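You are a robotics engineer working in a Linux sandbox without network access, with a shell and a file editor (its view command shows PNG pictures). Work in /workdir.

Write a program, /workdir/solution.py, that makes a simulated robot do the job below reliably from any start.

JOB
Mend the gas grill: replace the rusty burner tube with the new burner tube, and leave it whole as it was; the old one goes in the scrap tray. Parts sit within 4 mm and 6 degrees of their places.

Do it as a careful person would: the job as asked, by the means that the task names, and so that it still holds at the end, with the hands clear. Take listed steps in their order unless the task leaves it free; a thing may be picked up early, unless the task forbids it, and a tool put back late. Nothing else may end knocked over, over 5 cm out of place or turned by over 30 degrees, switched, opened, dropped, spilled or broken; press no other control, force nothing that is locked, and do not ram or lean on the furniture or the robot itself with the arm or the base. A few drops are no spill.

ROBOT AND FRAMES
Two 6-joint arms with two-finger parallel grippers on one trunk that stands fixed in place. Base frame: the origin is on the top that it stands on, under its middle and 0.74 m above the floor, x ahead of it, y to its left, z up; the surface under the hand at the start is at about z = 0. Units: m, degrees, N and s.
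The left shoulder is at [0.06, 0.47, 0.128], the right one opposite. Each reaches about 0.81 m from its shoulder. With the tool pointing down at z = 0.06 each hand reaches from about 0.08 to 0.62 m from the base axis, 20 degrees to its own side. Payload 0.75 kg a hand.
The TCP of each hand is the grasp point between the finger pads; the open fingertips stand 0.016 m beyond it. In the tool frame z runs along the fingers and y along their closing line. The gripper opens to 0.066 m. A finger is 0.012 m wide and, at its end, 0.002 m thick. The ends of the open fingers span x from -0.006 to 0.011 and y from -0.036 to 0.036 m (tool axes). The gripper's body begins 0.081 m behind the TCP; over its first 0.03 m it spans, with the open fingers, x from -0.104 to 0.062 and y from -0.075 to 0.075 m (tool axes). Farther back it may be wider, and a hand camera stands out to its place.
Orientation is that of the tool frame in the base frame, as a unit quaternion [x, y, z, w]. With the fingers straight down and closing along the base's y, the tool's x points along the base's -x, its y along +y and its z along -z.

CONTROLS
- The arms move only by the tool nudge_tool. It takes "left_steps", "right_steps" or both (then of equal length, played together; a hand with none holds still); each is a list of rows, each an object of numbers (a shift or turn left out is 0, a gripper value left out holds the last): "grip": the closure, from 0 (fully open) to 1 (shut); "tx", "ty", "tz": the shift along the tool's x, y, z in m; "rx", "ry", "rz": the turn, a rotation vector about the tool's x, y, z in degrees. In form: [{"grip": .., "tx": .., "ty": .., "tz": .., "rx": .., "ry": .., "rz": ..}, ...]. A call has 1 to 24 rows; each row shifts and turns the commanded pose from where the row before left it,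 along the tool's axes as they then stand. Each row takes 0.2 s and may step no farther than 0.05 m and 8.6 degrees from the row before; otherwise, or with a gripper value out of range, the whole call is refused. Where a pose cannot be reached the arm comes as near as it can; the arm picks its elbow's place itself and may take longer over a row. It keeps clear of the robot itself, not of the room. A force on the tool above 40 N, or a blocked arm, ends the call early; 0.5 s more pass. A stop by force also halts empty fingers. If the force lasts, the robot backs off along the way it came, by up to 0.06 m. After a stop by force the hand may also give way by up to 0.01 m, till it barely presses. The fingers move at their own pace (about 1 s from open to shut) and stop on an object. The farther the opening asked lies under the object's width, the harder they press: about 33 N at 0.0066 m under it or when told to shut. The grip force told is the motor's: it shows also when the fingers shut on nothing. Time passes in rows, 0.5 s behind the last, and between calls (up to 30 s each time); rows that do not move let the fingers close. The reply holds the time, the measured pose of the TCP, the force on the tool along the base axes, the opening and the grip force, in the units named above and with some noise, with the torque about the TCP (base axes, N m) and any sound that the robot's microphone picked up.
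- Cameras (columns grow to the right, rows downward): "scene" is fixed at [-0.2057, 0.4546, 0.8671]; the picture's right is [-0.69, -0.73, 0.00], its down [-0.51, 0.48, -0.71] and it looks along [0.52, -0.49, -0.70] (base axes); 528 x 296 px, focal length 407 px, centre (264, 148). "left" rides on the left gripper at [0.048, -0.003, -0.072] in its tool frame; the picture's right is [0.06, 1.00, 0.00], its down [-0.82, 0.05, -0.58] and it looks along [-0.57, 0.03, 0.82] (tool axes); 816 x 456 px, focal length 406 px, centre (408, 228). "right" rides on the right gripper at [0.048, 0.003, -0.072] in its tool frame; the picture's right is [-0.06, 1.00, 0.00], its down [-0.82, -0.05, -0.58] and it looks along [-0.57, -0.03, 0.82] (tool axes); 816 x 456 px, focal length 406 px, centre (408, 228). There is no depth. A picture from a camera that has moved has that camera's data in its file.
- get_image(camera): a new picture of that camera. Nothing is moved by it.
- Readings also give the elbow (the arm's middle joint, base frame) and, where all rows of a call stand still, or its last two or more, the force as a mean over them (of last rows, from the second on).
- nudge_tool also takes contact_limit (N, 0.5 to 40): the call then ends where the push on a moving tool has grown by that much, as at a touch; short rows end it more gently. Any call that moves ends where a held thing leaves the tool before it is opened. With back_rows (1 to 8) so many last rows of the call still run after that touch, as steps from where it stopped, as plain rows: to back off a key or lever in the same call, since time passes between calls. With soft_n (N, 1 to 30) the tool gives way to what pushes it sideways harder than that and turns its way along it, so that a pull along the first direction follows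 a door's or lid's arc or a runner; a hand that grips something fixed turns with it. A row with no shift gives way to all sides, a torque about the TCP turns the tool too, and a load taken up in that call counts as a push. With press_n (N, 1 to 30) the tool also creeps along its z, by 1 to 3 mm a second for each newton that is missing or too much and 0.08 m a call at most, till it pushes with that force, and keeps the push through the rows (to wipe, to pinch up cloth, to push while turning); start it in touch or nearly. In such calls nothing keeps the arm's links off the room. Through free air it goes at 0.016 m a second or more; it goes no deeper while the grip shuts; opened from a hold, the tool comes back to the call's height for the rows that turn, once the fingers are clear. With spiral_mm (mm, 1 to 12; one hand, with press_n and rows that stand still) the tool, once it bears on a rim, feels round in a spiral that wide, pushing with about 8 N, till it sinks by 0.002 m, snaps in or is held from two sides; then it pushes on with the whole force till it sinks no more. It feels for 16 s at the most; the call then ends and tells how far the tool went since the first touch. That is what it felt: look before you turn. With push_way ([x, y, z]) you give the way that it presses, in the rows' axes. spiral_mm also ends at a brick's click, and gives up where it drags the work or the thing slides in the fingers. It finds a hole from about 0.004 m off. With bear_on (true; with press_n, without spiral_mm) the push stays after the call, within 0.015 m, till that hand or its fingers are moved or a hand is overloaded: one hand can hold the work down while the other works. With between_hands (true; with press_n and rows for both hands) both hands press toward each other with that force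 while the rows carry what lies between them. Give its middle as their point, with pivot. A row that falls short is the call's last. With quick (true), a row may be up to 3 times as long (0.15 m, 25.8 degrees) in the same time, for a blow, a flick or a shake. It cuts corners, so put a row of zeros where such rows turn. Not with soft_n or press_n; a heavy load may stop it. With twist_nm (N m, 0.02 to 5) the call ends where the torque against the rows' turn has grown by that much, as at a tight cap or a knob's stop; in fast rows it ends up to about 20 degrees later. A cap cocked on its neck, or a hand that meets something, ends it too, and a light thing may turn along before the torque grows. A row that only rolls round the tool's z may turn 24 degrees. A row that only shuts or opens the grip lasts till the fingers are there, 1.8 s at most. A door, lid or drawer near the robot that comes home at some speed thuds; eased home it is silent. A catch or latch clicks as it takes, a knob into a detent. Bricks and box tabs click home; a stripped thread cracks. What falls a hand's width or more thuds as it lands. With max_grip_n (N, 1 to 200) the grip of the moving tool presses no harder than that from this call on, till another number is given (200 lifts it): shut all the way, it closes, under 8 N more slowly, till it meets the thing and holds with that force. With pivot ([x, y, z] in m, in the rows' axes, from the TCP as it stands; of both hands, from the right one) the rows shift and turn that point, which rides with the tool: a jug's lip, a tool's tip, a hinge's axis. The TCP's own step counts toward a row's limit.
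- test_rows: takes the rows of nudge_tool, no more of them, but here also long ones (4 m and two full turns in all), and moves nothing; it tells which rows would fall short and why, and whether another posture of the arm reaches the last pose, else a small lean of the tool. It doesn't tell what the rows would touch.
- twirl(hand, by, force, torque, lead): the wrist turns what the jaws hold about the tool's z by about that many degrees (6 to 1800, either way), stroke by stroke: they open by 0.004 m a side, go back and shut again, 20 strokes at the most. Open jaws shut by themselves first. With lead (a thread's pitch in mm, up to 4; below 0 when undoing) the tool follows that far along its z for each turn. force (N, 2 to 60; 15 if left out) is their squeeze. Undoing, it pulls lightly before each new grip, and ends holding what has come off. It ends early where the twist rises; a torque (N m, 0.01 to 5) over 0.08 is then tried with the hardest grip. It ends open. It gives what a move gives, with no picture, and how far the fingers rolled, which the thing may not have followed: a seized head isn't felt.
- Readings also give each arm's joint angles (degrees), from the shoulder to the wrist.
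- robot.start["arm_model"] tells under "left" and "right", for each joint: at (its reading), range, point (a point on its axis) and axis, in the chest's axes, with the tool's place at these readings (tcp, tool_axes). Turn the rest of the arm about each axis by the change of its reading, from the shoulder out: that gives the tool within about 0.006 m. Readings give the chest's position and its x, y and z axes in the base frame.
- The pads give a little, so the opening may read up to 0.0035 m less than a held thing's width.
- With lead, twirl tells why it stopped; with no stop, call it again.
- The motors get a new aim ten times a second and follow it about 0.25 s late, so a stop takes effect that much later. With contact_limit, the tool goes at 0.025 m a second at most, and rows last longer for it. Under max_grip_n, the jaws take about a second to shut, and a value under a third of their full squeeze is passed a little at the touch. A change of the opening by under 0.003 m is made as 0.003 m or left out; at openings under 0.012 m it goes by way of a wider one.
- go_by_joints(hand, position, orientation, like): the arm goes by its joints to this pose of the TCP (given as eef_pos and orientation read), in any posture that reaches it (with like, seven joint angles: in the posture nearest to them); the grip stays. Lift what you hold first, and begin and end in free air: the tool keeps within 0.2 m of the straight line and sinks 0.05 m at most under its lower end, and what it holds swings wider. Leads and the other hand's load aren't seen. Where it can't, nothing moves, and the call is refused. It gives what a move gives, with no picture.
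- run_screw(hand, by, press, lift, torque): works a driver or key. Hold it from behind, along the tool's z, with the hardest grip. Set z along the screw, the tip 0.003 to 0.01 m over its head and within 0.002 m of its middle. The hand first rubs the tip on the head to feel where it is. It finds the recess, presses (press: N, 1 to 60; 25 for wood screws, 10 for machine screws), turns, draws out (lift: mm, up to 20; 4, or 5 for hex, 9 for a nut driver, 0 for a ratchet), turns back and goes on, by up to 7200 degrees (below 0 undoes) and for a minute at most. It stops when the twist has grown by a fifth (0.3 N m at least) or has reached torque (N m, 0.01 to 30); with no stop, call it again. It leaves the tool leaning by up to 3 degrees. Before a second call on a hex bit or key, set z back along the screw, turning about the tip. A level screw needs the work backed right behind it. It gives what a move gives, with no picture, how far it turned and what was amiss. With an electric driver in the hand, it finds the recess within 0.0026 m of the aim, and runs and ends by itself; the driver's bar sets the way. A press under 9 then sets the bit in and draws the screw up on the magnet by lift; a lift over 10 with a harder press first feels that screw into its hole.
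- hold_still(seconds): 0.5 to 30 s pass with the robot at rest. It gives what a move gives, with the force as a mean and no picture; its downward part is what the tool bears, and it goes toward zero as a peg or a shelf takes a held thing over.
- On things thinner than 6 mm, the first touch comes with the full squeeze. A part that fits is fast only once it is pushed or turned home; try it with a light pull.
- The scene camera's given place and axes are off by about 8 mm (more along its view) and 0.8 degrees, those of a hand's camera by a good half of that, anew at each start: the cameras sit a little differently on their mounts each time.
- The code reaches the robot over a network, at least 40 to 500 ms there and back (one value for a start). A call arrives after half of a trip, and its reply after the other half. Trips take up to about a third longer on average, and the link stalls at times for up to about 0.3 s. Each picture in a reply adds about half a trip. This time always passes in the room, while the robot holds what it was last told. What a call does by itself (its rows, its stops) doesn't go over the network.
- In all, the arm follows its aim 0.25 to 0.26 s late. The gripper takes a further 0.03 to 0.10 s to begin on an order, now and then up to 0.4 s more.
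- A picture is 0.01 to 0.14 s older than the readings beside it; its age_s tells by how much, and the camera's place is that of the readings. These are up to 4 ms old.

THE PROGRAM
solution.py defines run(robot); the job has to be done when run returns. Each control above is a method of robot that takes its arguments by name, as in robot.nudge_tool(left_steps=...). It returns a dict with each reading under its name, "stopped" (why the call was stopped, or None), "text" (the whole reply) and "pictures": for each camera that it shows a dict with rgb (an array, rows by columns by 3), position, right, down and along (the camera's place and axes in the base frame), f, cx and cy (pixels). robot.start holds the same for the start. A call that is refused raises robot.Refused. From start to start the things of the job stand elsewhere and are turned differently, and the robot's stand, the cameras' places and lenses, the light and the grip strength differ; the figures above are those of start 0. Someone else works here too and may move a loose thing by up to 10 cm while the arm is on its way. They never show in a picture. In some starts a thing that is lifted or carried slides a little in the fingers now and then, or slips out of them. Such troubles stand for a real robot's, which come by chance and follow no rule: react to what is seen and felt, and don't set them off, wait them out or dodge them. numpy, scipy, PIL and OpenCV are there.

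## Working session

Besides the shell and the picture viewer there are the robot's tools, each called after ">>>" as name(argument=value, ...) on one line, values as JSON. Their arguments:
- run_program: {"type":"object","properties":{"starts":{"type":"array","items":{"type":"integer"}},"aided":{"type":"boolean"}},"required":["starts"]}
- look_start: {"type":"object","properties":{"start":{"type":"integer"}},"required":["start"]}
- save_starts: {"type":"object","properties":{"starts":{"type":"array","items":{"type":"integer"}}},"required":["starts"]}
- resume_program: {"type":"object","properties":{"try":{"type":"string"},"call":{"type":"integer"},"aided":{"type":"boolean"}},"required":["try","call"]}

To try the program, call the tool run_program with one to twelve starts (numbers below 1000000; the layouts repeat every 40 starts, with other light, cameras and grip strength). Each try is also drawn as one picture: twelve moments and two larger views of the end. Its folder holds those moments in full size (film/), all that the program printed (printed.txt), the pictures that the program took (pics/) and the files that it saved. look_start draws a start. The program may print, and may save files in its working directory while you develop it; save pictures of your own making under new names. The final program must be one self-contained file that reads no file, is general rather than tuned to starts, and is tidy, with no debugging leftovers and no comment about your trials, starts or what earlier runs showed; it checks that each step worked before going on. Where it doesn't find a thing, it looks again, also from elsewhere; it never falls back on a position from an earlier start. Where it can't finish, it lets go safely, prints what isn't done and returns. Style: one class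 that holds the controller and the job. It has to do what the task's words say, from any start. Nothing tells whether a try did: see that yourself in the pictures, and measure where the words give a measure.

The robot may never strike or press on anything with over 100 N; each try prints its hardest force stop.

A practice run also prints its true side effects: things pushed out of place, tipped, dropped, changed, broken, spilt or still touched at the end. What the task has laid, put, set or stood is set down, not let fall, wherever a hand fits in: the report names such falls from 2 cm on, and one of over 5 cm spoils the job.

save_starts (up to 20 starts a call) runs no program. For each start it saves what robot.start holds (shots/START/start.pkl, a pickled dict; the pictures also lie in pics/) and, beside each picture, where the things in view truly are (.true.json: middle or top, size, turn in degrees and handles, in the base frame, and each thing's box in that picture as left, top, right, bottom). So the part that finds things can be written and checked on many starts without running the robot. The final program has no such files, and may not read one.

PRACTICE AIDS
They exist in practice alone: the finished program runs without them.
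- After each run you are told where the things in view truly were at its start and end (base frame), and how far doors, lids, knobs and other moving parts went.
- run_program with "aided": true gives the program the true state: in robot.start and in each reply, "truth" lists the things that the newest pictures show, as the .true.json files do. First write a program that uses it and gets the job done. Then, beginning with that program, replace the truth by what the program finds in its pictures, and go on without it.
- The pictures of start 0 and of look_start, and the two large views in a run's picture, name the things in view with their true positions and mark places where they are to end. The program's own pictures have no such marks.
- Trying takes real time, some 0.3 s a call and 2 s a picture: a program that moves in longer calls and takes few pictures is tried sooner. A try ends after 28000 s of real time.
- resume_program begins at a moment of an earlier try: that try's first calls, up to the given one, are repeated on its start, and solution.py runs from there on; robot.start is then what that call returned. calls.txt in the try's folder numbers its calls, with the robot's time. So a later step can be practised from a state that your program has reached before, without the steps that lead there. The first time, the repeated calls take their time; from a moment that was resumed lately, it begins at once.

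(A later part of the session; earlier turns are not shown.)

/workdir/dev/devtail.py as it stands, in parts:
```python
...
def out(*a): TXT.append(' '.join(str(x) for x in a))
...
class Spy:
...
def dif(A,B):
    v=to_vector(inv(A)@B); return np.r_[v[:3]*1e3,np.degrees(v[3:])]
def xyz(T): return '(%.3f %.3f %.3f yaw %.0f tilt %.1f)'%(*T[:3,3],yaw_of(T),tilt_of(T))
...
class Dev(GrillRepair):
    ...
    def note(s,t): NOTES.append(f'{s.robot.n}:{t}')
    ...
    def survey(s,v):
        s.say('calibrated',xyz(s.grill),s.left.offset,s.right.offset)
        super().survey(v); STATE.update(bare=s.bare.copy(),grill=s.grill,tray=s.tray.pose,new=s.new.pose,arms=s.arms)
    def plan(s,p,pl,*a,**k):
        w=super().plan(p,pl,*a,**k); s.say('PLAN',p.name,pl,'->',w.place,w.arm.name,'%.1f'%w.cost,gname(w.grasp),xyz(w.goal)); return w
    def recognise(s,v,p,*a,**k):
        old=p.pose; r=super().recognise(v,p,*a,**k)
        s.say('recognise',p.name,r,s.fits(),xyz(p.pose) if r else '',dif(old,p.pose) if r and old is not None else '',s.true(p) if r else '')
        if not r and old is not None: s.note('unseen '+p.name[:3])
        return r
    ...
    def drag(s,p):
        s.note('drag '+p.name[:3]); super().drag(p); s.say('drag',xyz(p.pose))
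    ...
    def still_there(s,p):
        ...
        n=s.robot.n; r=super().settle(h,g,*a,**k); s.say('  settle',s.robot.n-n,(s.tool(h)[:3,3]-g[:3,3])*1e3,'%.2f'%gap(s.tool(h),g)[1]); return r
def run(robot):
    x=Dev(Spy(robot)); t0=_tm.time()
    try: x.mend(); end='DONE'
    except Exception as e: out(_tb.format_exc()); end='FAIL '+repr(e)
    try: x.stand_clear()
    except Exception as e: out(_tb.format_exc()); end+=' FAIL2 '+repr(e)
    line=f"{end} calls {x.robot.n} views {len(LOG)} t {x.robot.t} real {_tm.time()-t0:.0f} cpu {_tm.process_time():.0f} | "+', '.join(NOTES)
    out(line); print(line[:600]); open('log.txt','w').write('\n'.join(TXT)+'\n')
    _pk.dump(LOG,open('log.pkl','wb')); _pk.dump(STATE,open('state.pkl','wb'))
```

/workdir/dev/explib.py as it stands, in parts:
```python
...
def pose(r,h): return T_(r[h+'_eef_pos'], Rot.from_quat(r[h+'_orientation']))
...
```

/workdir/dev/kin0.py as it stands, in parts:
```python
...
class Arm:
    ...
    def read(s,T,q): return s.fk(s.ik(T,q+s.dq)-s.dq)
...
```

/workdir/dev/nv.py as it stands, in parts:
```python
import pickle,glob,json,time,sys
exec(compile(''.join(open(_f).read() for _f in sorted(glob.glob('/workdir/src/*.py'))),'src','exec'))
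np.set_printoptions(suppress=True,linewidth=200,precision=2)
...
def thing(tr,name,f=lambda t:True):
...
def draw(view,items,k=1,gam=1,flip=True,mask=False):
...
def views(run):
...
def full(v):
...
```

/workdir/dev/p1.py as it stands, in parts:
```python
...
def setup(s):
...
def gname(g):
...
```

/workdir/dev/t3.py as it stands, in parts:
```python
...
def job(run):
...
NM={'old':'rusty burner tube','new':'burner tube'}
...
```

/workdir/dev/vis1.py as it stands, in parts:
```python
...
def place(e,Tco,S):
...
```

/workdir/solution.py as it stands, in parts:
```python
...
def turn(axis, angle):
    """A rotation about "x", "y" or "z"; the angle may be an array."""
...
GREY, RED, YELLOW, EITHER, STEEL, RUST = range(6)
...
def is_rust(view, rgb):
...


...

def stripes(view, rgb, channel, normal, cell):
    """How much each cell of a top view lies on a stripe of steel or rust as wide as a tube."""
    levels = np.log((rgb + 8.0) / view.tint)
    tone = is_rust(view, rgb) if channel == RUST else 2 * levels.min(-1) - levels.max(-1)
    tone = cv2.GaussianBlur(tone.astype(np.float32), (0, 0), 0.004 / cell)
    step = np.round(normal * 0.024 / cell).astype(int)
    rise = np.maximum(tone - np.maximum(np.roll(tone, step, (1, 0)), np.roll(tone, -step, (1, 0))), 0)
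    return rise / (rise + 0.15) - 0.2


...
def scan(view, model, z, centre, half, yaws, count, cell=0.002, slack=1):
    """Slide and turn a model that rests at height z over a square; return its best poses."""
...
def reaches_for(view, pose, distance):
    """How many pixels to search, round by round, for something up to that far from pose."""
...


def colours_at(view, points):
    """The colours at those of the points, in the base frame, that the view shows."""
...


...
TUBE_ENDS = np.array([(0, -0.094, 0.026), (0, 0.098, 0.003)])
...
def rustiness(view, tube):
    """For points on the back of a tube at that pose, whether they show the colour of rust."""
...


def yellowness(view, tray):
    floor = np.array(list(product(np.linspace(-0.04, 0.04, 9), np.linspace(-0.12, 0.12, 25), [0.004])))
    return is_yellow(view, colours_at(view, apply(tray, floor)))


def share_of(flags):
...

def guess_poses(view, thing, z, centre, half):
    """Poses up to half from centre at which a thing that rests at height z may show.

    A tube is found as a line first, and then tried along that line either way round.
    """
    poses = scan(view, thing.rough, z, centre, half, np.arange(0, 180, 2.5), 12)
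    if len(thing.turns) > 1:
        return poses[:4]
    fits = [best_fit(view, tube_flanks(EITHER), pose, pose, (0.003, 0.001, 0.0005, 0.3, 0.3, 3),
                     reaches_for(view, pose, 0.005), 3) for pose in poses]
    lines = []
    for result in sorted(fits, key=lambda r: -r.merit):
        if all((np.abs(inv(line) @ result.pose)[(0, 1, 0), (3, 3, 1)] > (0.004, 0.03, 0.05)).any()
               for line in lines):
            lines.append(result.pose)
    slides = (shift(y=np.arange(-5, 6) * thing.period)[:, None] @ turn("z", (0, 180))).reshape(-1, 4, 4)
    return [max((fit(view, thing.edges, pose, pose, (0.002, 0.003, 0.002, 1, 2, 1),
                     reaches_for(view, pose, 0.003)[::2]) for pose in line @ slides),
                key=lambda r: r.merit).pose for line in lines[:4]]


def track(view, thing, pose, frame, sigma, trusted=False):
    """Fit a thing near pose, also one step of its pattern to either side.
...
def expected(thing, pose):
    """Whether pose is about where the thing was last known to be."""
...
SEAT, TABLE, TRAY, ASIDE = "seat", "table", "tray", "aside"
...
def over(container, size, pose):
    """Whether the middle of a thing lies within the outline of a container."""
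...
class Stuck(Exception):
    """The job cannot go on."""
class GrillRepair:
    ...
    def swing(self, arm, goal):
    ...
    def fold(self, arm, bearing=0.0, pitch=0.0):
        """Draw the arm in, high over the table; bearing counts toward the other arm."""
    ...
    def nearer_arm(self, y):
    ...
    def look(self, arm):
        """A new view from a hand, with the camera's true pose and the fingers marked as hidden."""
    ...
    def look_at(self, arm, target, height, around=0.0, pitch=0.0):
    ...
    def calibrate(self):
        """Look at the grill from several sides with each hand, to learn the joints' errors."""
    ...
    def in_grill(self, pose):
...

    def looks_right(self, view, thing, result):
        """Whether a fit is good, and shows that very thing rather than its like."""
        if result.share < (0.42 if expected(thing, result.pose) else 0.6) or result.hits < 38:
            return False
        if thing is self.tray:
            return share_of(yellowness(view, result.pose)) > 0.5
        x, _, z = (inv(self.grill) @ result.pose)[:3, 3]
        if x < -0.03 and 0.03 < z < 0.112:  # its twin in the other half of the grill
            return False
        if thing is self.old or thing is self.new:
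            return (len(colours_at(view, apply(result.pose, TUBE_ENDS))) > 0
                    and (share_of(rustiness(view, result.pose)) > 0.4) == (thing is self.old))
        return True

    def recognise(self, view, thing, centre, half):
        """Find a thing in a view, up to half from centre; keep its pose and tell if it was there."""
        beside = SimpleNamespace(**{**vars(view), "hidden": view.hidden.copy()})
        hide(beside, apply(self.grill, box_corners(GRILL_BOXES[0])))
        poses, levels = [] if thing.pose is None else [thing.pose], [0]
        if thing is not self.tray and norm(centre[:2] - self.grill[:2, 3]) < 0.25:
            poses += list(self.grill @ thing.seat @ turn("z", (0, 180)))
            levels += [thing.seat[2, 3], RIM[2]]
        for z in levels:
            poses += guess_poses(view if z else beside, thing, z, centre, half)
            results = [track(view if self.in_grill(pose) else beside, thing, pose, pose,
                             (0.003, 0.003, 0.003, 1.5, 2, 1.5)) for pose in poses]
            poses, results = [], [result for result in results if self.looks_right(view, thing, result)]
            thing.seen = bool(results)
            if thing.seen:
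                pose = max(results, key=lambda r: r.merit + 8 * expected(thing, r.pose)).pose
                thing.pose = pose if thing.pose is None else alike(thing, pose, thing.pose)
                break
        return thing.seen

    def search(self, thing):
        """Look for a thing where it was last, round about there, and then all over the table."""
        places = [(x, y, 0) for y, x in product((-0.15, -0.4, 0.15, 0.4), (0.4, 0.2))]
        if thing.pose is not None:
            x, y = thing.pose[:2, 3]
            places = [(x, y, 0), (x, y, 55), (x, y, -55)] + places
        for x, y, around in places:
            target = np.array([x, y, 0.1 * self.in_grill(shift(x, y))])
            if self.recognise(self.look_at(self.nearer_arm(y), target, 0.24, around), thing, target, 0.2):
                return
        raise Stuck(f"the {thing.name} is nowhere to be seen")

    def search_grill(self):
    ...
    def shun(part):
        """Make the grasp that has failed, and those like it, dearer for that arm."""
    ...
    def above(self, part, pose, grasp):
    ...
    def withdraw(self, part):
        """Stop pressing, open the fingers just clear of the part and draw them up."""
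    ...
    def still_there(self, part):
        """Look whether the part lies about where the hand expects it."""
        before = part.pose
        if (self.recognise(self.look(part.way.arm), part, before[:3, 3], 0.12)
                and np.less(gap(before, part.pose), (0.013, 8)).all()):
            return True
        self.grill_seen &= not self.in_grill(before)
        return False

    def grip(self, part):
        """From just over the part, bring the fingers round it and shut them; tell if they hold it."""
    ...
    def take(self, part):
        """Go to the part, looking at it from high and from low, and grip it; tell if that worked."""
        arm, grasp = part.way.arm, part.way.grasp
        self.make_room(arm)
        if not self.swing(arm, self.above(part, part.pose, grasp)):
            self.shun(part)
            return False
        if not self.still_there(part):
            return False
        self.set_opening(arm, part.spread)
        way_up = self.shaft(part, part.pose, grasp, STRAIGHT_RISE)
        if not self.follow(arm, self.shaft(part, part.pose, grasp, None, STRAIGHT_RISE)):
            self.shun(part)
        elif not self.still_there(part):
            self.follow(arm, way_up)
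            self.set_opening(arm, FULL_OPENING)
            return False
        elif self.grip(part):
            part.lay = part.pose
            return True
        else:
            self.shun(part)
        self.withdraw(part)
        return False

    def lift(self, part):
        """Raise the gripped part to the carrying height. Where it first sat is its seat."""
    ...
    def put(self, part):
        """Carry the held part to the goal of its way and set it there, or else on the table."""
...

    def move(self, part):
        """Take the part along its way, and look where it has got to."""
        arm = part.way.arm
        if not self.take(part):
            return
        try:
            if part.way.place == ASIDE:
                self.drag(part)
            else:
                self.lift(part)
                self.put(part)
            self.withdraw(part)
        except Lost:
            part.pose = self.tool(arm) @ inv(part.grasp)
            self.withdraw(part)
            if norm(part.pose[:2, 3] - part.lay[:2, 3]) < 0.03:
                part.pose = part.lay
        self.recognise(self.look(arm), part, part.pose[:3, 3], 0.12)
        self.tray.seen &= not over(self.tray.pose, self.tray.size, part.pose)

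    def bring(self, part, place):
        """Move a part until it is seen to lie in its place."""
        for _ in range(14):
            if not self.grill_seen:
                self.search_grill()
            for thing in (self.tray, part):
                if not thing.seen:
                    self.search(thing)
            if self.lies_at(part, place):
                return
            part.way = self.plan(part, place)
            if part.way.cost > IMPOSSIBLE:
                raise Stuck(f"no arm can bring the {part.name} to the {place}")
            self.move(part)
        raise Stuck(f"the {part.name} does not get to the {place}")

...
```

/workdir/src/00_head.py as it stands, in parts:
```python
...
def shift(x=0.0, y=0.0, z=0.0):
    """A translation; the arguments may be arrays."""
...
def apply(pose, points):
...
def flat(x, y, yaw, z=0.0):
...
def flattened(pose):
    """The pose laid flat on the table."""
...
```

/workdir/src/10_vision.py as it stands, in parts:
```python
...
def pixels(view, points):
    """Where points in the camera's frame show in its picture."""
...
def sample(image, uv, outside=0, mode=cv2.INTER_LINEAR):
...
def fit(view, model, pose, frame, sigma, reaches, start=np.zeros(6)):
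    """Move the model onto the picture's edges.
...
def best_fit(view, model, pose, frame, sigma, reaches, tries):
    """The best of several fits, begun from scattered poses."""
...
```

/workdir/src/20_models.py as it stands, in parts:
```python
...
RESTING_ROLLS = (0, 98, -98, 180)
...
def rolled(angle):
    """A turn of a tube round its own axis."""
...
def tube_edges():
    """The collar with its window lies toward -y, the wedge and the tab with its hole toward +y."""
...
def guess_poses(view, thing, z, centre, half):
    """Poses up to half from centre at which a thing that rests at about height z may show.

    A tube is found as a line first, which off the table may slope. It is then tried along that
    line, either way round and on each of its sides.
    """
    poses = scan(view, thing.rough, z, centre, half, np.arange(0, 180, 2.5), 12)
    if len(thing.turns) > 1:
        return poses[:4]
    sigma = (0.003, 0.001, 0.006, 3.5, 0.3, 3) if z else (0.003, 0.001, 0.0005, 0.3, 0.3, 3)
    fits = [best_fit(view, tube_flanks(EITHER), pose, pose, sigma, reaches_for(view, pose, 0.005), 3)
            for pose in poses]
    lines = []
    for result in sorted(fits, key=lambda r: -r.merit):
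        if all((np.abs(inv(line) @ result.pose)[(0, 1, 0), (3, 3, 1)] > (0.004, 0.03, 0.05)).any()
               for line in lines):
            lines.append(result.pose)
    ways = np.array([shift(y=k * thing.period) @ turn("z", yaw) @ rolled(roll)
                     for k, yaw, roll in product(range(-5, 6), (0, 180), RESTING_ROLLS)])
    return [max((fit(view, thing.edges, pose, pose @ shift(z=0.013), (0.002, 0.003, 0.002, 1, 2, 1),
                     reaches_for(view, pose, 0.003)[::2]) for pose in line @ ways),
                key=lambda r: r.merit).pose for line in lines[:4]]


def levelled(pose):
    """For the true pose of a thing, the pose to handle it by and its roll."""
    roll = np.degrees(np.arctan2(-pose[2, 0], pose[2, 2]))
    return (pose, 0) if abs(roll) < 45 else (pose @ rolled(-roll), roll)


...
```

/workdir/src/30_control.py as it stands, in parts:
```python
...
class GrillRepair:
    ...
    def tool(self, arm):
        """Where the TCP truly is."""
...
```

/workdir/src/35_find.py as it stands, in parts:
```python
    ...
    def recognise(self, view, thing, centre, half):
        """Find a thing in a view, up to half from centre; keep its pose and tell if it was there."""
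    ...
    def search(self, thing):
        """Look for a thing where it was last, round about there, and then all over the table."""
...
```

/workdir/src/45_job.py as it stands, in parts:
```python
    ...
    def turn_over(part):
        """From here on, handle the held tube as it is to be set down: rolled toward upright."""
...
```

View /workdir/dev/a.png

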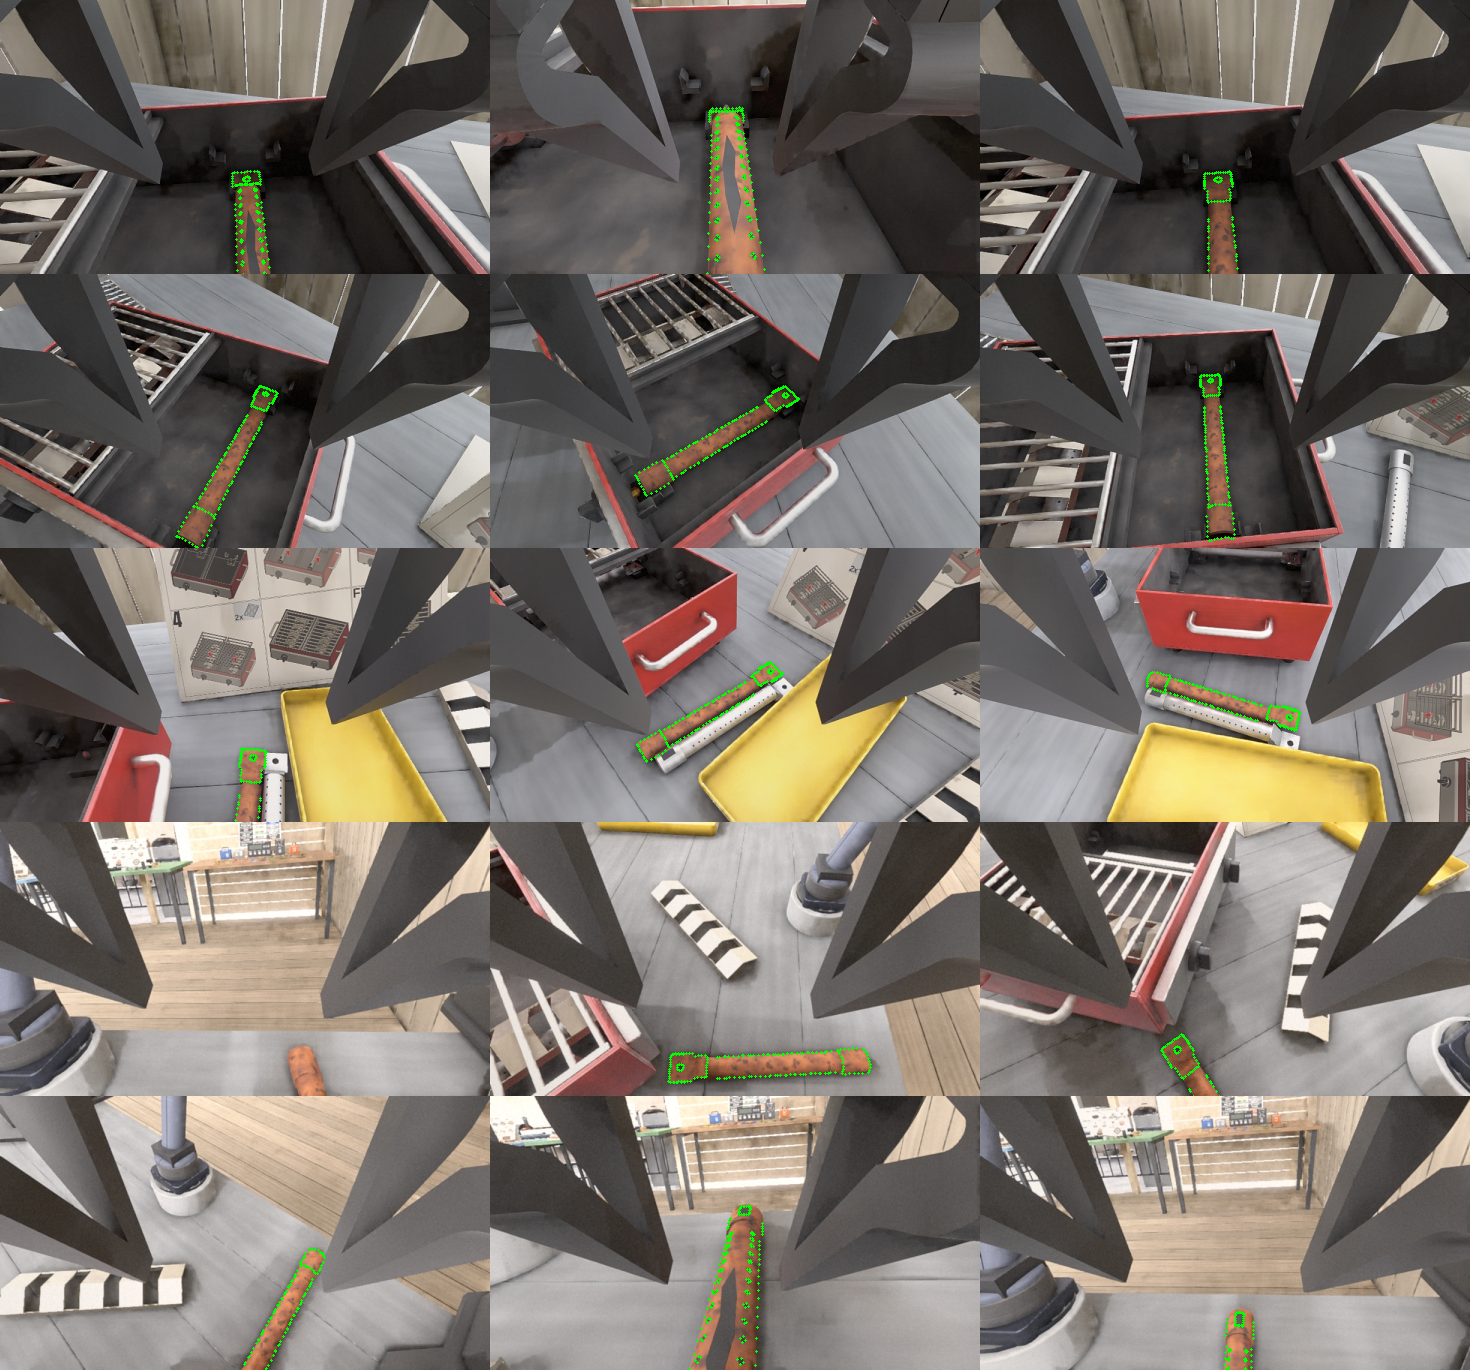

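```bash
cd /workdir/dev; cat > t4.py <<'E'
# false positives: t4.py k n  (worker k of n)
from t3 import *
import random
cv2.setNumThreads(1)
runs=sorted(r.split('/')[-1] for p in ('020','021','027') for r in glob.glob(f'/workdir/runs/{p}*'))
k,n=int(sys.argv[1]),int(sys.argv[2]); random.seed(5); tot=0; found=0
for run in runs[k::n]:
    V=views(run); idx=[i for i,v in enumerate(V) if v.cam!='scene' and v.tool is not None and v.op>0.06 and i>10]
    for i in idx[:7][::2]+random.sample(idx[7:],3):
        for w in (['new'] if i in idx[:7] else ['new','old']):
            j=job(run); th=getattr(j,w); v=full(V[i])
            c=(v.tool@shift(-0.13,0,v.tool[2,3]))[:3,3]; tot+=1
            if j.recognise(v,th,c,0.3):
                found+=1; T=th.pose@rolled(th.roll); m=(T@[0,0,0.013,1])[:3]
                ts=[t for t in v.truth or [] if t['name']==NM[w] and 'centre' in t]
                t=min(ts,key=lambda t:norm(m-t['centre'])) if ts else None
                if t is None or norm(m-t['centre'])>0.017 or abs(abs(th.roll)-t.get('tilt',0))>20:
                    r=fit(v,th.edges,T,T,(.001,)*3+(.5,)*3,(2,)); print(run,i,w,'roll %.0f share %.2f/%.0f'%(th.roll,r.share,r.hits),m,t and (m-t['centre'])*1e3,flush=True)
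                    cv2.imwrite(f'/tmp/fp_{run}_{i}_{w}.png',draw(v,[(th.edges,T,(0,255,0))],0.6,0.8)[...,::-1])
print('total',tot,'found',found)
E
rm -f /tmp/fp_*; export OMP_NUM_THREADS=1 OPENBLAS_NUM_THREADS=1; (timeout 570 python t4.py 0 4 > /tmp/t4_0.txt 2>&1 & timeout 570 python t4.py 1 4 > /tmp/t4_1.txt 2>&1; wait); cat /tmp/t4_?.txt
```

```text
020_start100 17 new roll -98 share 0.76/95 [ 0.32 -0.49  0.02] [ -74.96 -207.82    2.59]
020_start100 47 new roll -98 share 0.62/43 [ 0.6  -0.63  0.01] [ 326.29 -575.02  -43.24]
020_start100 54 new roll -98 share 0.61/49 [ 0.57 -0.39  0.01] [ 298.12 -330.34  -44.81]
020_start86 17 new roll 178 share 0.60/69 [ 0.28 -0.08  0.14] [ -49.   -168.65   80.31]
020_start86 55 new roll 97 share 0.74/77 [ 0.37 -0.42  0.02] [ 114.17 -351.43  -38.6 ]
020_start86 54 new roll -99 share 0.71/102 [ 0.73 -0.44  0.01] [ 473.54 -372.21  -46.14]
020_start94 15 new roll -177 share 0.70/104 [0.27 0.18 0.05] [ -96.31 -129.29   -6.5 ]
020_start94 17 new roll -95 share 0.64/90 [ 0.64 -0.32  0.01] [ 472.13 -230.58   -4.53]
020_start94 85 new roll 95 share 0.65/72 [ 0.38 -0.24  0.01] [ -40.9  -394.77  -45.21]
020_start94 85 old roll -98 share 0.68/55 [ 0.38 -0.25  0.03] [30.42 36.16 13.43]
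020_start94 71 new roll -100 share 0.43/69 [0.66 0.33 0.06] [293.42  18.44   0.06]
021_start106 11 new roll -98 share 0.63/89 [ 0.39 -0.07  0.01] [17.41  6.49 -3.5 ]
021_start106 13 new roll 98 share 0.65/65 [ 0.69 -0.46  0.03] [ 310.86 -381.68   15.5 ]
021_start106 17 new roll -101 share 0.65/92 [ 0.39 -0.28  0.01] [  17.66 -205.83    0.25]
021_start106 62 new roll -179 share 0.78/111 [-0.19 -0.23  0.02] [-538.32 -377.56  -42.95]
021_start106 24 new roll -98 share 0.48/82 [0.64 0.04 0.06] [268.45 114.85  42.62]
021_start110 13 new roll 97 share 0.62/109 [ 0.7  -0.5   0.01] [ 520.12 -256.24   -3.02]
021_start110 37 new roll 99 share 0.64/101 [ 0.64 -0.54  0.01] [ 462.37 -293.74   -3.54]
021_start110 70 new roll -98 share 0.67/81 [ 0.32 -0.31  0.02] [ -29.67 -362.26  -33.83]
021_start110 70 old roll 98 share 0.69/63 [ 0.32 -0.37  0.02] [-29.35   7.15  -0.78]
021_start116 13 new roll 180 share 0.65/111 [ 0.69 -0.77  0.01] [ 347.66 -431.97   -1.54]
021_start116 57 new roll 96 share 0.71/109 [ 0.61 -0.5   0.01] [ 351.89 -439.67  -47.76]
021_start116 57 old roll 0 share 0.49/53 [ 0.37 -0.4   0.01] [20.71 34.82 -5.24]
027_start120 15 new roll -97 share 0.42/83 [0.56 0.16 0.01] [153.58   9.49 -45.66]
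027_start124 11 new roll 98 share 0.64/49 [ 0.63 -0.21  0.03] [218.6   26.64  18.1 ]
027_start124 15 new roll 180 share 0.69/118 [ 0.68 -0.5   0.01] [ 267.2  -256.4    -1.81]
027_start124 17 new roll 178 share 0.74/96 [0.45 0.08 0.05] [ 76.31 -59.32  -8.27]
027_start124 47 new roll -97 share 0.61/126 [0.45 0.42 0.01] [ 79.48 275.84 -44.58]
020_start103 13 new roll 96 share 0.61/107 [ 0.71 -0.48  0.01] [ 438.14 -208.74   -4.56]
020_start103 17 new roll 178 share 0.60/88 [0.33 0.02 0.14] [ 35.58 -67.81  80.87]
020_start103 47 new roll -98 share 0.61/84 [-0.14 -0.35  0.01] [-472.25 -279.89  -47.61]
020_start88 13 new roll 178 share 0.71/120 [ 0.77 -0.62  0.01] [ 433.9  -368.6     1.76]
020_start88 15 new roll -180 share 0.77/44 [0.73 0.4  0.14] [239.79 247.15  83.59]
020_start88 17 new roll 180 share 0.62/81 [ 0.3  -0.34  0.01] [-38.88 -94.16   0.46]
020_start88 55 new roll -94 share 0.58/48 [ 0.69 -0.39  0.02] [ 301.14 -408.22  -42.81]
020_start88 67 new roll -180 share 0.84/42 [0.25 0.42 0.01] [-242.08  268.28  -45.31]
020_start95 15 new roll -99 share 0.72/83 [0.26 0.16 0.01] [ -98.35 -137.43  -45.02]
020_start95 17 new roll -179 share 0.63/101 [ 0.65 -0.31  0.01] [ 210.84 -170.57   -2.63]
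020_start95 44 new roll -97 share 0.60/130 [ 0.67 -0.4   0.01] [ 236.51 -263.87   -4.18]
020_start95 24 new roll -180 share 0.61/94 [0.84 0.56 0.01] [484.6  256.11 -47.29]
021_start107 13 new roll 179 share 0.69/116 [ 0.72 -0.55  0.01] [ 294.67 -429.78   -1.33]
021_start107 17 new roll -180 share 0.66/67 [ 0.33 -0.27  0.01] [-101.11 -155.16    1.82]
021_start107 29 new roll -99 share 0.61/77 [-0.15 -0.15  0.01] [-583.73  -36.68   -0.35]
021_start111 15 new roll -101 share 0.44/76 [ 0.68 -0.04  0.01] [379.97  75.22   0.54]
021_start111 17 new roll 178 share 0.62/68 [0.32 0.06 0.07] [ 17.26 171.79  53.15]
021_start111 84 new roll -98 share 0.67/65 [0.31 0.27 0.15] [-64.96 -16.83  90.09]
021_start111 112 old roll 180 share 0.76/93 [ 0.23 -0.28  0.01] [-20.7    0.34  -4.47]
021_start111 68 new roll 97 share 0.62/73 [ 0.27 -0.24  0.01] [-120.56 -355.76  -44.69]
021_start111 68 old roll 100 share 0.68/76 [ 0.24 -0.3   0.01] [ -4.81 -14.9   -3.99]
021_start117 13 new roll -180 share 0.75/127 [ 0.74 -0.55  0.01] [ 374.23 -323.06   -0.85]
021_start117 17 new roll -179 share 0.90/65 [ 0.06 -0.16  0.14] [-307.39   68.99  129.75]
021_start117 24 new roll -98 share 0.63/43 [ 0.52 -0.26  0.06] [158.21 -38.9   47.6 ]
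027_start121 13 new roll 99 share 0.63/84 [ 0.5  -0.31  0.03] [ 311.94 -190.01   16.27]
027_start121 15 new roll 180 share 0.76/44 [0.72 0.45 0.14] [483.21 180.25  84.18]
027_start121 17 new roll -102 share 0.64/105 [ 0.32 -0.22  0.02] [ 131.99 -105.21    4.37]
027_start121 23 new roll -180 share 0.73/49 [0.82 0.66 0.01] [586.95 387.12 -47.41]
027_start125 13 new roll 178 share 0.68/114 [ 0.74 -0.62  0.01] [ 376.55 -452.51   -1.29]
027_start125 34 new roll 178 share 0.76/116 [-0.27 -0.48  0.03] [-639.93 -308.     13.91]
```

```bash
cd /workdir/dev; cat > t5.py <<'E'
from t3 import *
import re
def gleam(view,pose,d=0.017):
    pose=levelled(pose)[0]
    pts=np.array(list(product((-d,-0.004,0,0.004,d),np.linspace(-0.1,0.07,35),[0.013]))).reshape(5,-1,3)
    uv=pixels(view,apply(inv(view.pose)@pose,pts))
    ok=(sample(view.hidden,uv,1,cv2.INTER_NEAREST)==0).all(0)
    lv=np.log((sample(view.rgb,uv)+8.0)/view.tint); tone=2*lv.min(-1)-lv.max(-1)
    rise=(tone[1:4].max(0)-np.maximum(tone[0],tone[4]))[ok]
    return (np.percentile(rise,30) if ok.sum()>3 else np.nan), np.median(tone[2][ok]), np.median((lv.max(-1)-lv.min(-1))[2][ok])
if __name__=='__main__':
  R=[]
  for run in sorted(r.split('/')[-1] for p in ('020','021','027') for r in glob.glob(f'/workdir/runs/{p}*')):
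    V=views(run); n=0; row=[]
    for l in open(f'/workdir/runs/{run}/log.txt'):
        m=re.match(r'\[\d+ v(\d+)\] recognise new tube True.*\(([-\d.]+) ([-\d.]+) ([-\d.]+) yaw ([-\d]+)',l)
        if m and n<4:
            n+=1; v=full(V[int(m[1])]); T=flat(float(m[2]),float(m[3]),float(m[5]),float(m[4])); T=best_fit(v,tube_edges(),T,T,(.002,)*3+(1,1,1),(5,3,2),3).pose
            g=gleam(v,T); R.append(g); row.append('%.2f'%g[0])
    print(run[4:],row,end=' ')
  R=np.array(R); print(); print(np.nanpercentile(R,[0,2,10,50,90,100],axis=0))
E
python t5.py; python - <<'E'
import cv2,glob,numpy as np,re
L=[l for f in ('/tmp/t4_0.txt','/tmp/t4_1.txt') for l in open(f) if 'share' in l and float(re.search(r'share ([\d.]+)',l)[1])>=0.74]
ims=[cv2.imread('/tmp/fp_%s_%s_%s.png'%tuple(l.split()[:3])) for l in L][:12]
while len(ims)%3: ims.append(ims[0]*0)
cv2.imwrite('/workdir/dev/a.png',np.vstack([np.hstack(ims[i:i+3]) for i in range(0,len(ims),3)]))
E
```

```text
start100 ['nan', '0.61', '0.74', '0.83'] start103 ['nan', '0.68', '0.60', '0.95'] start104 ['nan', '0.59', '0.49', '0.80'] start84 ['nan', '0.36', '0.32', '1.52'] start86 ['nan', '0.90', '0.88', '0.75'] start88 ['nan', '0.90', '0.79', '0.76'] start91 ['nan', '0.41', '0.31', '1.84'] start92 ['nan', '0.61', '0.51', '1.26'] start94 ['nan', '0.40', '0.32', '0.63'] start95 ['nan', '0.39', '0.34', '0.73'] start96 ['nan', '0.30', '0.18', '1.10'] start99 ['nan', '0.85', '0.83', '1.76'] start106 ['nan', '0.93', '0.88', '0.93'] start107 ['nan', '0.71', '0.72', '0.75'] start108 ['nan', '0.86', '0.80', '0.83'] start109 ['nan', '0.78', '0.66', '1.55'] start110 ['nan', '0.76', '0.70', '1.26'] start111 ['nan', '0.80', '0.79', '1.49'] start113 ['nan', '0.75', '0.69', '0.69'] start115 ['nan', '0.78', '0.67', '1.45'] start116 ['nan', '0.73',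 '0.68', '0.76'] start117 ['nan', '0.40', '0.48', '0.78'] start118 ['nan', '0.69', '0.70', '1.67'] start119 ['nan', '0.36', '0.33', '1.68'] start120 ['nan', '0.42', '0.35', '1.22'] start121 ['nan', '0.44', '0.51', '0.52'] start122 ['nan', '0.67', '0.72', '0.55'] start123 ['nan', '0.68', '0.71', '0.86'] start124 ['nan'] start125 ['nan', '0.66', '0.58', '0.68'] start126 ['nan', '0.75', '0.76', '0.76'] start127 ['nan', '0.84', '0.73', '0.84'] start128 ['nan', '0.89', '0.85', '0.75'] start129 ['nan'] start130 ['nan', '0.72', '0.65', '0.75'] start131 ['nan', '0.44', '0.23', '0.45'] 
[[0.18 4.69 0.  ]
 [0.3  4.93 0.01]
 [0.37 5.09 0.02]
 [0.73 5.39 0.05]
 [1.2  5.49 0.09]
 [1.84 5.54 0.23]]
numpy/_core/fromnumeric.py:3860: RuntimeWarning: Mean of empty slice.
  return _methods._mean(a, axis=axis, dtype=dtype,
numpy/_core/_methods.py:144: RuntimeWarning: invalid value encountered in scalar divide
  ret = ret.dtype.type(ret / rcount)
```

View /workdir/dev/a.png

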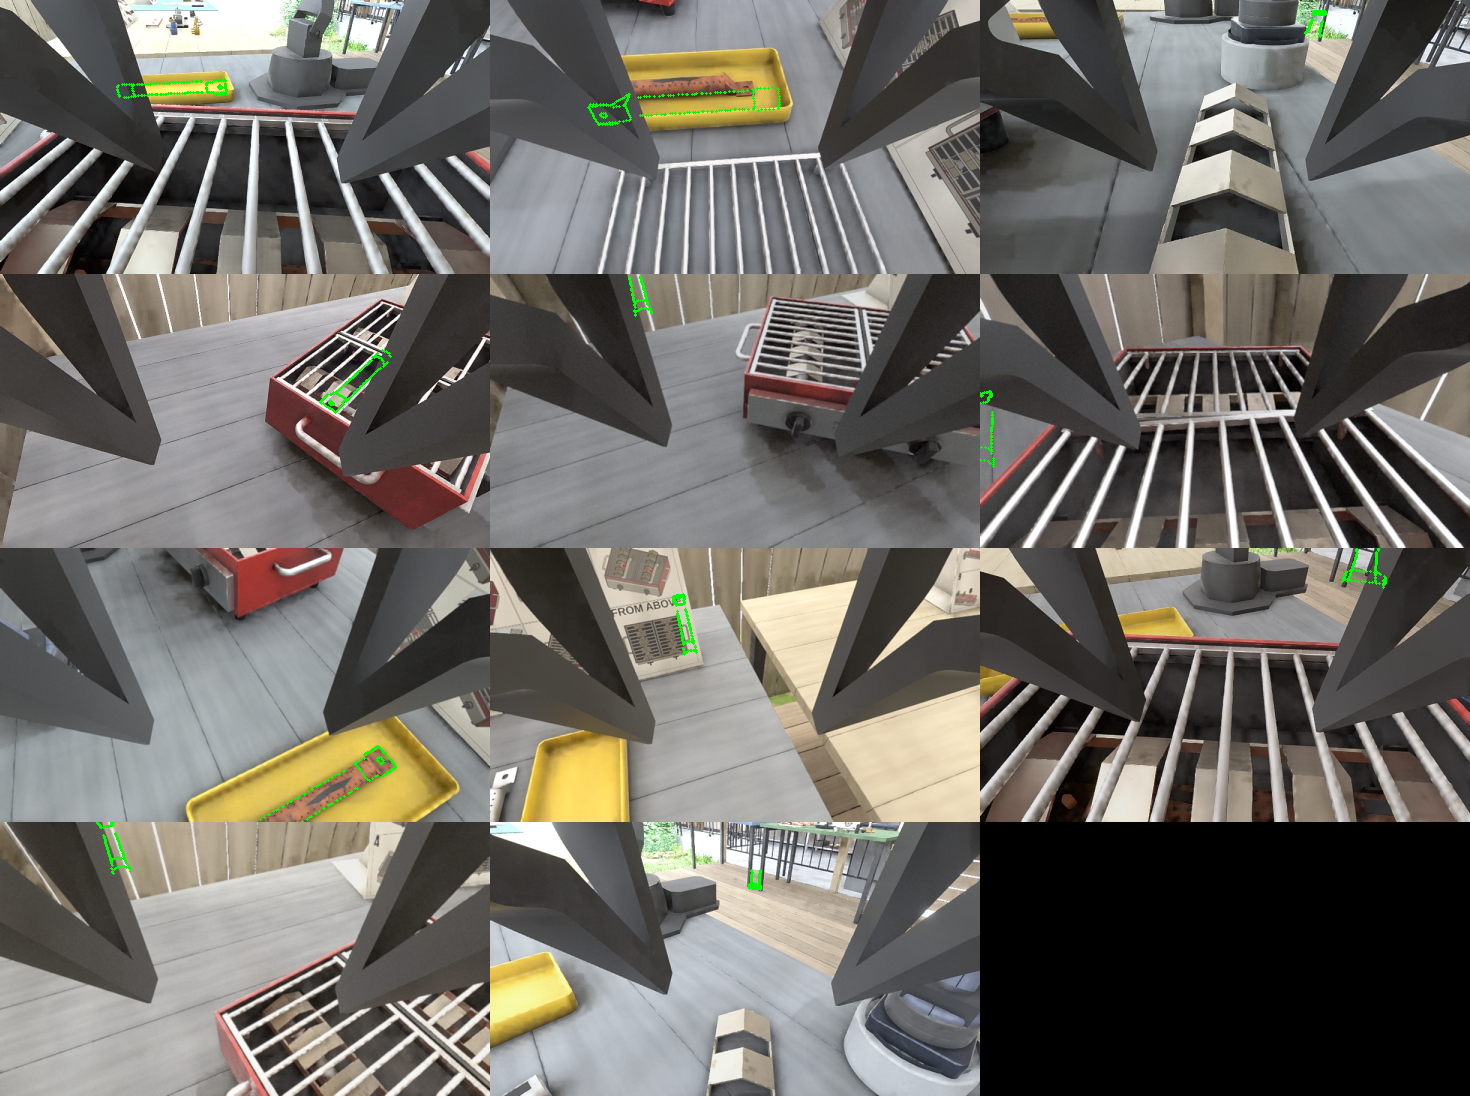

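```bash
cd /workdir; cat > dev/ed.py <<'E'
def sub(f,a,b,n=1):
    s=open(f).read(); assert s.count(a)==n,(f,a,s.count(a)); open(f,'w').write(s.replace(a,b))
def cut(f,a,b,new):
    s=open(f).read(); i=s.index(a); j=s.index(b,i); open(f,'w').write(s[:i]+new+s[j:])
H,V,M,P,C,F,CH,J,R=['/workdir/src/'+x+'.py' for x in '00_head 10_vision 20_models 25_plan 30_control 35_find 40_choose 45_job 50_run'.split()]
E
python - <<'E'
exec(open('/workdir/dev/ed.py').read())
sub(V,'''def stripes(view, rgb, channel, normal, cell):
    """How much each cell of a top view lies on a stripe of steel or rust as wide as a tube."""
    levels = np.log((rgb + 8.0) / view.tint)
    tone = is_rust(view, rgb) if channel == RUST else 2 * levels.min(-1) - levels.max(-1)
''','''def steel_tone(view, rgb):
    """A measure that is high for what is bright and without colour."""
    levels = np.log((rgb + 8.0) / view.tint)
    return 2 * levels.min(-1) - levels.max(-1)


def stripes(view, rgb, channel, normal, cell):
    """How much each cell of a top view lies on a stripe of steel or rust as wide as a tube."""
    tone = is_rust(view, rgb) if channel == RUST else steel_tone(view, rgb)
''')
sub(M,'''def yellowness(''','''def gleam(view, tube):
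    """For points along a tube at that level pose, whether it outshines what lies on either side."""
    points = np.array(list(product((-0.017, 0, 0.017), np.linspace(-0.1, 0.07, 35), [0.013])))
    uv = pixels(view, apply(inv(view.pose) @ tube, points)).reshape(3, -1, 2)
    left, back, right = steel_tone(view, sample(view.rgb, uv))
    return (back > np.maximum(left, right) + 0.1)[~sample(view.hidden, uv, 1, cv2.INTER_NEAREST).any(0)]


def yellowness(''')
cut(M,'def guess_poses(','    poses = scan(','''def guess_poses(view, thing, z, centre, half, rolls):
    """Poses up to half from centre at which a thing that rests at about height z may show.

    A tube is found as a line first, which off the table may slope. It is then tried along that
    line, either way round and with each of the rolls.
    """
''')
cut(M,'    ways = np.array([shift(y=k * thing.period)','def levelled','''    slides = (shift(y=np.arange(-5, 6) * thing.period)[:, None] @ turn("z", (0, 180))).reshape(-1, 4, 4)
    return [max((fit(view, thing.edges, pose, pose, (0.002, 0.003, 0.002, 1, 2, 1),
                     reaches_for(view, pose, 0.003)[::2]) for pose in line @ slides @ rolled(roll)),
                key=lambda r: r.merit).pose for line, roll in product(lines[:4], rolls)]


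''')
cut(F,'    def looks_right(','    def recognise','''    def looks_right(self, view, thing, result):
        """Whether a fit is good, and shows that very thing rather than its like."""
        pose, roll = levelled(result.pose)
        if result.share + 0.18 * expected(thing, result.pose) < (0.8 if roll else 0.6) or result.hits < 38:
            return False
        if thing is self.tray:
            return share_of(yellowness(view, pose)) > 0.5
        x, _, z = (inv(self.grill) @ pose)[:3, 3]
        if x < -0.03 and 0.03 < z < 0.112:  # its twin in the other half of the grill
            return False
        if thing is self.new and roll and share_of(gleam(view, pose)) < 0.6:
            return False
        if thing is self.old or thing is self.new:
            return (len(colours_at(view, apply(pose, TUBE_ENDS))) > 0
                    and (share_of(rustiness(view, pose)) > 0.4) == (thing is self.old))
        return True

''')
sub(F,'def recognise(self, view, thing, centre, half):','def recognise(self, view, thing, centre, half, rolls=(0,)):')
sub(F,'thing, z, centre, half)','thing, z, centre, half, rolls)')
cut(F,'    def search(self','        raise Stuck(f"the {thing.name} is nowhere','''    def search(self, thing):
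        """Look for a thing where it was last, round about there, and then all over the table."""
        places, rolls = [(x, y, 0) for y, x in product((-0.15, -0.4, 0.15, 0.4), (0.4, 0.2))], (0,)
        if thing.pose is not None:
            x, y = thing.pose[:2, 3]
            places, rolls = [(x, y, 0), (x, y, 55), (x, y, -55)] + places, RESTING_ROLLS
        for x, y, around in places:
            target = np.array([x, y, 0.1 * self.in_grill(shift(x, y))])
            view = self.look_at(self.nearer_arm(y), target, 0.24, around)
            if self.recognise(view, thing, target, 0.2, rolls):
                return
''')
cut(J,'    def move(self','    def bring(self','''    def move(self, part):
        """Take the part along its way, and look where it has got to."""
        arm = part.way.arm
        if not self.take(part):
            return
        try:
            if part.way.place == ASIDE:
                self.drag(part)
            else:
                self.lift(part)
                if part.way.place == UPRIGHT:
                    self.turn_over(part)
                self.put(part)
        except Lost:
            part.pose, part.seen = self.tool(arm) @ inv(part.grasp), False
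            self.withdraw(part)
            if norm(part.pose[:2, 3] - part.lay[:2, 3]) < 0.03:
                part.pose = part.lay
        else:
            self.withdraw(part)
            self.recognise(self.look(arm), part, part.pose[:3, 3], 0.12)
        self.tray.seen &= not over(self.tray.pose, self.tray.size, part.pose)

''')
sub(J,'''        if not self.swing(arm, self.above(part, part.pose, grasp)):
            self.shun(part)
            return False
        if not self.still_there(part):
            return False
''','''        if not self.swing(arm, self.above(part, part.pose, grasp)):
            self.shun(part)
            return False
        if not self.still_there(part):
            return False
''')
sub(J,'''        self.grill_seen &= not self.in_grill(before)
''','''        self.grill_seen &= not self.in_grill(before)
        if not part.seen:
            self.shun(part)
''')
E
python - <<'E'
exec(open('/workdir/dev/ed.py').read())
D='/workdir/dev/devtail.py'
sub(D,"xyz(p.pose) if r else '',dif(old,p.pose)","(xyz(p.pose)+' roll %.0f'%p.roll) if r else '',dif(old,p.pose)")
sub(D,"def run(robot):\n    x=Dev(Spy(robot))","def run(robot):\n    x=globals().get('Exp',Dev)(Spy(robot))")
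E
cat > dev/x4.py <<'E'

_righting=righting
class Exp(Dev):
    def mend(s):
        global righting
        for arm in s.arms: s.fold(arm)
        s.survey(s.calibrate())
        p=s.new; sg=1 if int(s.grill[0,3]*1000)%2 else -1
        righting=lambda part: sg*(np.sign(part.roll*sg) or 1)*RIGHTING_TURN
        for k in range(6):
            if not p.seen: s.search(p)
            s.note('roll%.0f'%p.roll)
            if abs(p.roll)>160: break
            p.way=s.plan(p,UPRIGHT); s.move(p)
        righting=_righting
        for k in range(7):
            if not p.seen: s.search(p)
            s.note('roll%.0f'%p.roll)
            if not p.roll: break
            p.way=s.plan(p,UPRIGHT); s.move(p)
E
cat src/*.py dev/devtail.py dev/x4.py > solution.py; python -c "import ast;ast.parse(open('solution.py').read())"; cat dev/p1.py | head -40
```

```text
from nv import *
def setup(s):
    tr=truth(s); x=GrillRepair.__new__(GrillRepair); x.grill=thing(tr,'gas grill'); x.arms=x.left,x.right=make_arm('left'),make_arm('right')
    x.grate,x.shield,x.old,x.new=x.parts=[make_grate(),make_shield(),make_tube('old',RUST),make_tube('new',STEEL)]
    for p in x.parts: p.pose=x.grill@p.seat
    x.new.pose=thing(tr,'burner tube',lambda t:t['centre'][2]<0.03)
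    x.tray=make_tray(); x.tray.pose=thing(tr,'scrap tray'); x.leaf=thing(tr,'leaflet')
    if x.leaf is None: x.leaf=flat(0.9,-0.6,-90)
    x.bare=footprints([(x.leaf,(0.21,0.097,0.26))])==0
    X,Y=np.meshgrid(np.arange(321)*0.005-0.5,np.arange(321)*0.005-0.8); x.bare&=(np.abs(Y)<0.63)&(X>-0.05)
    return x
def gname(g):
    z=g[:3,2]; return '(%+.0f p%.0f r%.0f y%.0f)'%(np.degrees(np.arctan2(-g[1,0],-g[0,0])),np.degrees(np.arcsin(-g[2,0])),np.degrees(np.arcsin(g[2,1])),1e3*(g@shift(z=0.007))[1,3])
def leafdist(x,P):
    L=apply(inv(x.leaf),P.reshape(-1,3)); sg=np.sign((inv(x.leaf)@[0,0,0,1])[1]); y=L[:,1]*sg
    front=(y-0.097+L[:,2]*0.193/0.265)*0.81
    return np.max([front,np.abs(L[:,0])-0.21,L[:,2]-0.265,-y-0.097],0).min()
def boxdist(T,size,P):
    L=apply(inv(T),P.reshape(-1,3)); return np.max([np.abs(L[:,0])-size[0],np.abs(L[:,1])-size[1],L[:,2]-size[2]],0).min()
if __name__=='__main__':
  for s in map(int,sys.argv[1:]) if sys.argv[1:] else range(40):
    x=setup(s); out=[]; t0=time.time()
    for p,pl in ((x.grate,TABLE),(x.shield,TABLE),(x.old,TRAY),(x.new,SEAT),(x.shield,SEAT),(x.grate,SEAT)):
        for k in range(3):
            w=x.plan(p,pl); h=w.arm; ls=[]; tops=[]; ds=[]
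            for T in (p.pose,w.goal):
                lean=LEANS[lift_costs(h,p,T,w.grasp[None]).argmin()]; tops.append(lifted(h,p,T,lean)@w.grasp); ls.append(lean)
                ds+=[norm(wrist_of(h,T@w.grasp)),norm(wrist_of(h,tops[-1]))]
            path=np.concatenate([arc(h,*tops),[p.pose@w.grasp,w.goal@w.grasp]]); pts=np.concatenate([apply(path,gripper_points(p.spread)),apply(path@inv(w.grasp),p.outline)],1)
            dl=leafdist(x,pts); dm=boxdist(*ROBOT_BOXES[0],pts); dg=min(boxdist(x.grill,b,pts[:-2]) for b in GRILL_BOXES)
            flag=w.cost>3.5 or dl<0.03 or dm<0.02 or dg<0.01
            out.append(f"{p.name[:3]}>{w.place[:2]}:{h.name[0]}{w.cost:.1f}"+(f"{gname(w.grasp)}{ls} d{[round(1e3*d) for d in ds]} leaf{dl*1e3:.0f} mast{dm*1e3:.0f} gr{dg*1e3:.0f}" if flag and '-v' or len(sys.argv)>1 else ''))
            p.pose=w.goal
            if w.place==pl: break
    print(s,'%.0fs'%(time.time()-t0),' '.join(o.split('(')[0] for o in out)); 
    for o in out:
        if '(' in o: print('       ',o)
    sys.stdout.flush()
```

```bash
cd /workdir/dev; cat > p5.py <<'E'
from p1 import *
for s in map(int,sys.argv[1:]):
    x=setup(s); out=[]; t0=time.time()
    for p,pl in ((x.grate,TABLE),(x.shield,TABLE),(x.old,TRAY)):
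        for k in range(3):
            w=x.plan(p,pl); p.pose=w.goal
            if p is x.old: out.append(f"old>{w.place[:2]}:{w.arm.name[0]}{w.cost:.1f}{gname(w.grasp)}")
            if w.place==pl: break
    p=x.new; p.roll=180
    for k in range(7):
        w=x.plan(p,UPRIGHT if p.roll else SEAT); p.pose=flattened(w.goal)
        out.append(f"{w.place[:2]}:{w.arm.name[0]}{w.cost:.1f}{gname(w.grasp)}")
        if w.place==UPRIGHT: p.roll={180:98,98:0}[p.roll]
        if w.place==SEAT: break
    print(s,'%.0fs'%(time.time()-t0),' '.join(out),flush=True)
E
export OMP_NUM_THREADS=1; (timeout 500 python p5.py 0 1 2 3 4 5 6 7 > /tmp/a.txt 2>&1 & timeout 500 python p5.py 8 9 10 11 12 13 14 15 > /tmp/b.txt 2>&1; wait); cat /tmp/a.txt /tmp/b.txt
```

```text
0 11s old>tr:r2.3(-90 p0 r-8 y0) up:r1.8(-90 p0 r8 y0) up:r0.1(-90 p0 r0 y0) se:r1.7(-90 p18 r0 y0)
1 14s old>tr:r6.3(+89 p14 r3 y-0) up:r0.7(-90 p0 r0 y0) up:r0.1(-90 p0 r0 y0) ta:r7.4(-91 p14 r3 y0) se:l3.4(+90 p18 r0 y-0)
2 14s old>ta:l5.7(+90 p18 r0 y-0) old>tr:r0.9(+90 p14 r0 y-0) up:r2.2(-90 p0 r-16 y0) up:r0.1(-90 p0 r0 y0) ta:r4.8(-90 p7 r0 y0) se:l1.7(+90 p18 r0 y-0)
3 11s old>tr:r0.3(+90 p7 r0 y-0) up:r2.7(-90 p0 r4 y0) up:r2.3(-90 p28 r0 y0) se:r1.9(-90 p18 r0 y0)
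4 10s old>tr:r1.5(+90 p18 r0 y-0) up:r2.1(-90 p0 r8 y0) up:r1.1(-90 p0 r0 y0) se:r1.8(+90 p18 r0 y-0)
5 16s old>ta:l4.5(+90 p18 r0 y-0) old>tr:r0.3(-91 p14 r3 y0) up:r0.4(-90 p0 r0 y0) up:r0.1(-90 p0 r0 y0) ta:r4.6(-91 p14 r3 y0) se:l1.7(+90 p18 r0 y-0)
6 10s old>tr:r0.1(+90 p0 r0 y-0) up:r3.3(-90 p7 r0 y0) up:r5.2(-90 p0 r16 y0) se:r0.9(+90 p14 r0 y-0)
7 19s old>ta:l7.1(+90 p0 r-8 y-0) old>tr:r0.4(+90 p0 r0 y-0) up:r0.1(-90 p0 r0 y0) up:r0.1(-90 p0 r0 y0) ta:r5.2(-90 p7 r0 y0) se:l2.2(+90 p18 r0 y-0)
8 10s old>tr:r3.2(+90 p0 r8 y-0) up:r1.4(-90 p0 r0 y0) up:r1.2(-90 p0 r0 y0) se:r3.3(+90 p0 r8 y-0)
9 11s old>tr:r0.5(+90 p14 r0 y-0) up:r8.3(-88 p7 r-16 y-8) up:r2.8(-92 p15 r8 y0) se:r3.3(-90 p18 r0 y0)
10 16s old>ta:l6.1(+90 p18 r0 y-0) old>tr:r1.4(+91 p14 r-3 y-0) up:r0.7(-90 p0 r0 y0) up:r0.6(-90 p7 r0 y0) ta:r4.6(-91 p14 r3 y0) se:l1.1(+90 p18 r0 y-0)
11 10s old>tr:r1.8(+90 p0 r8 y-0) up:r0.7(-90 p0 r4 y0) up:r0.5(-90 p0 r0 y0) se:r2.3(-90 p0 r-8 y0)
12 9s old>tr:r3.4(-90 p0 r-8 y0) up:r0.7(-90 p0 r0 y0) up:r0.1(-90 p0 r0 y0) se:r3.3(-90 p0 r-8 y0)
13 15s old>ta:l4.0(+90 p18 r0 y-0) old>tr:r0.2(-91 p14 r3 y0) up:r0.8(-90 p0 r4 y0) up:r0.5(-90 p0 r0 y0) ta:r4.0(-91 p14 r3 y0) se:l1.2(+90 p18 r0 y-0)
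14 16s old>ta:l4.6(+90 p7 r0 y-0) old>tr:r0.8(+91 p7 r-5 y-0) up:r0.3(-90 p0 r4 y0) up:r0.1(-90 p0 r0 y0) ta:r3.3(-90 p7 r0 y0) se:l0.6(+90 p18 r0 y-0)
15 16s old>ta:l3.2(+90 p14 r0 y-0) old>tr:r0.1(-90 p7 r0 y0) up:r0.6(-90 p0 r-4 y0) up:r0.1(-90 p0 r0 y0) ta:r3.2(-90 p7 r0 y0) se:l0.6(+90 p14 r0 y-0)
```

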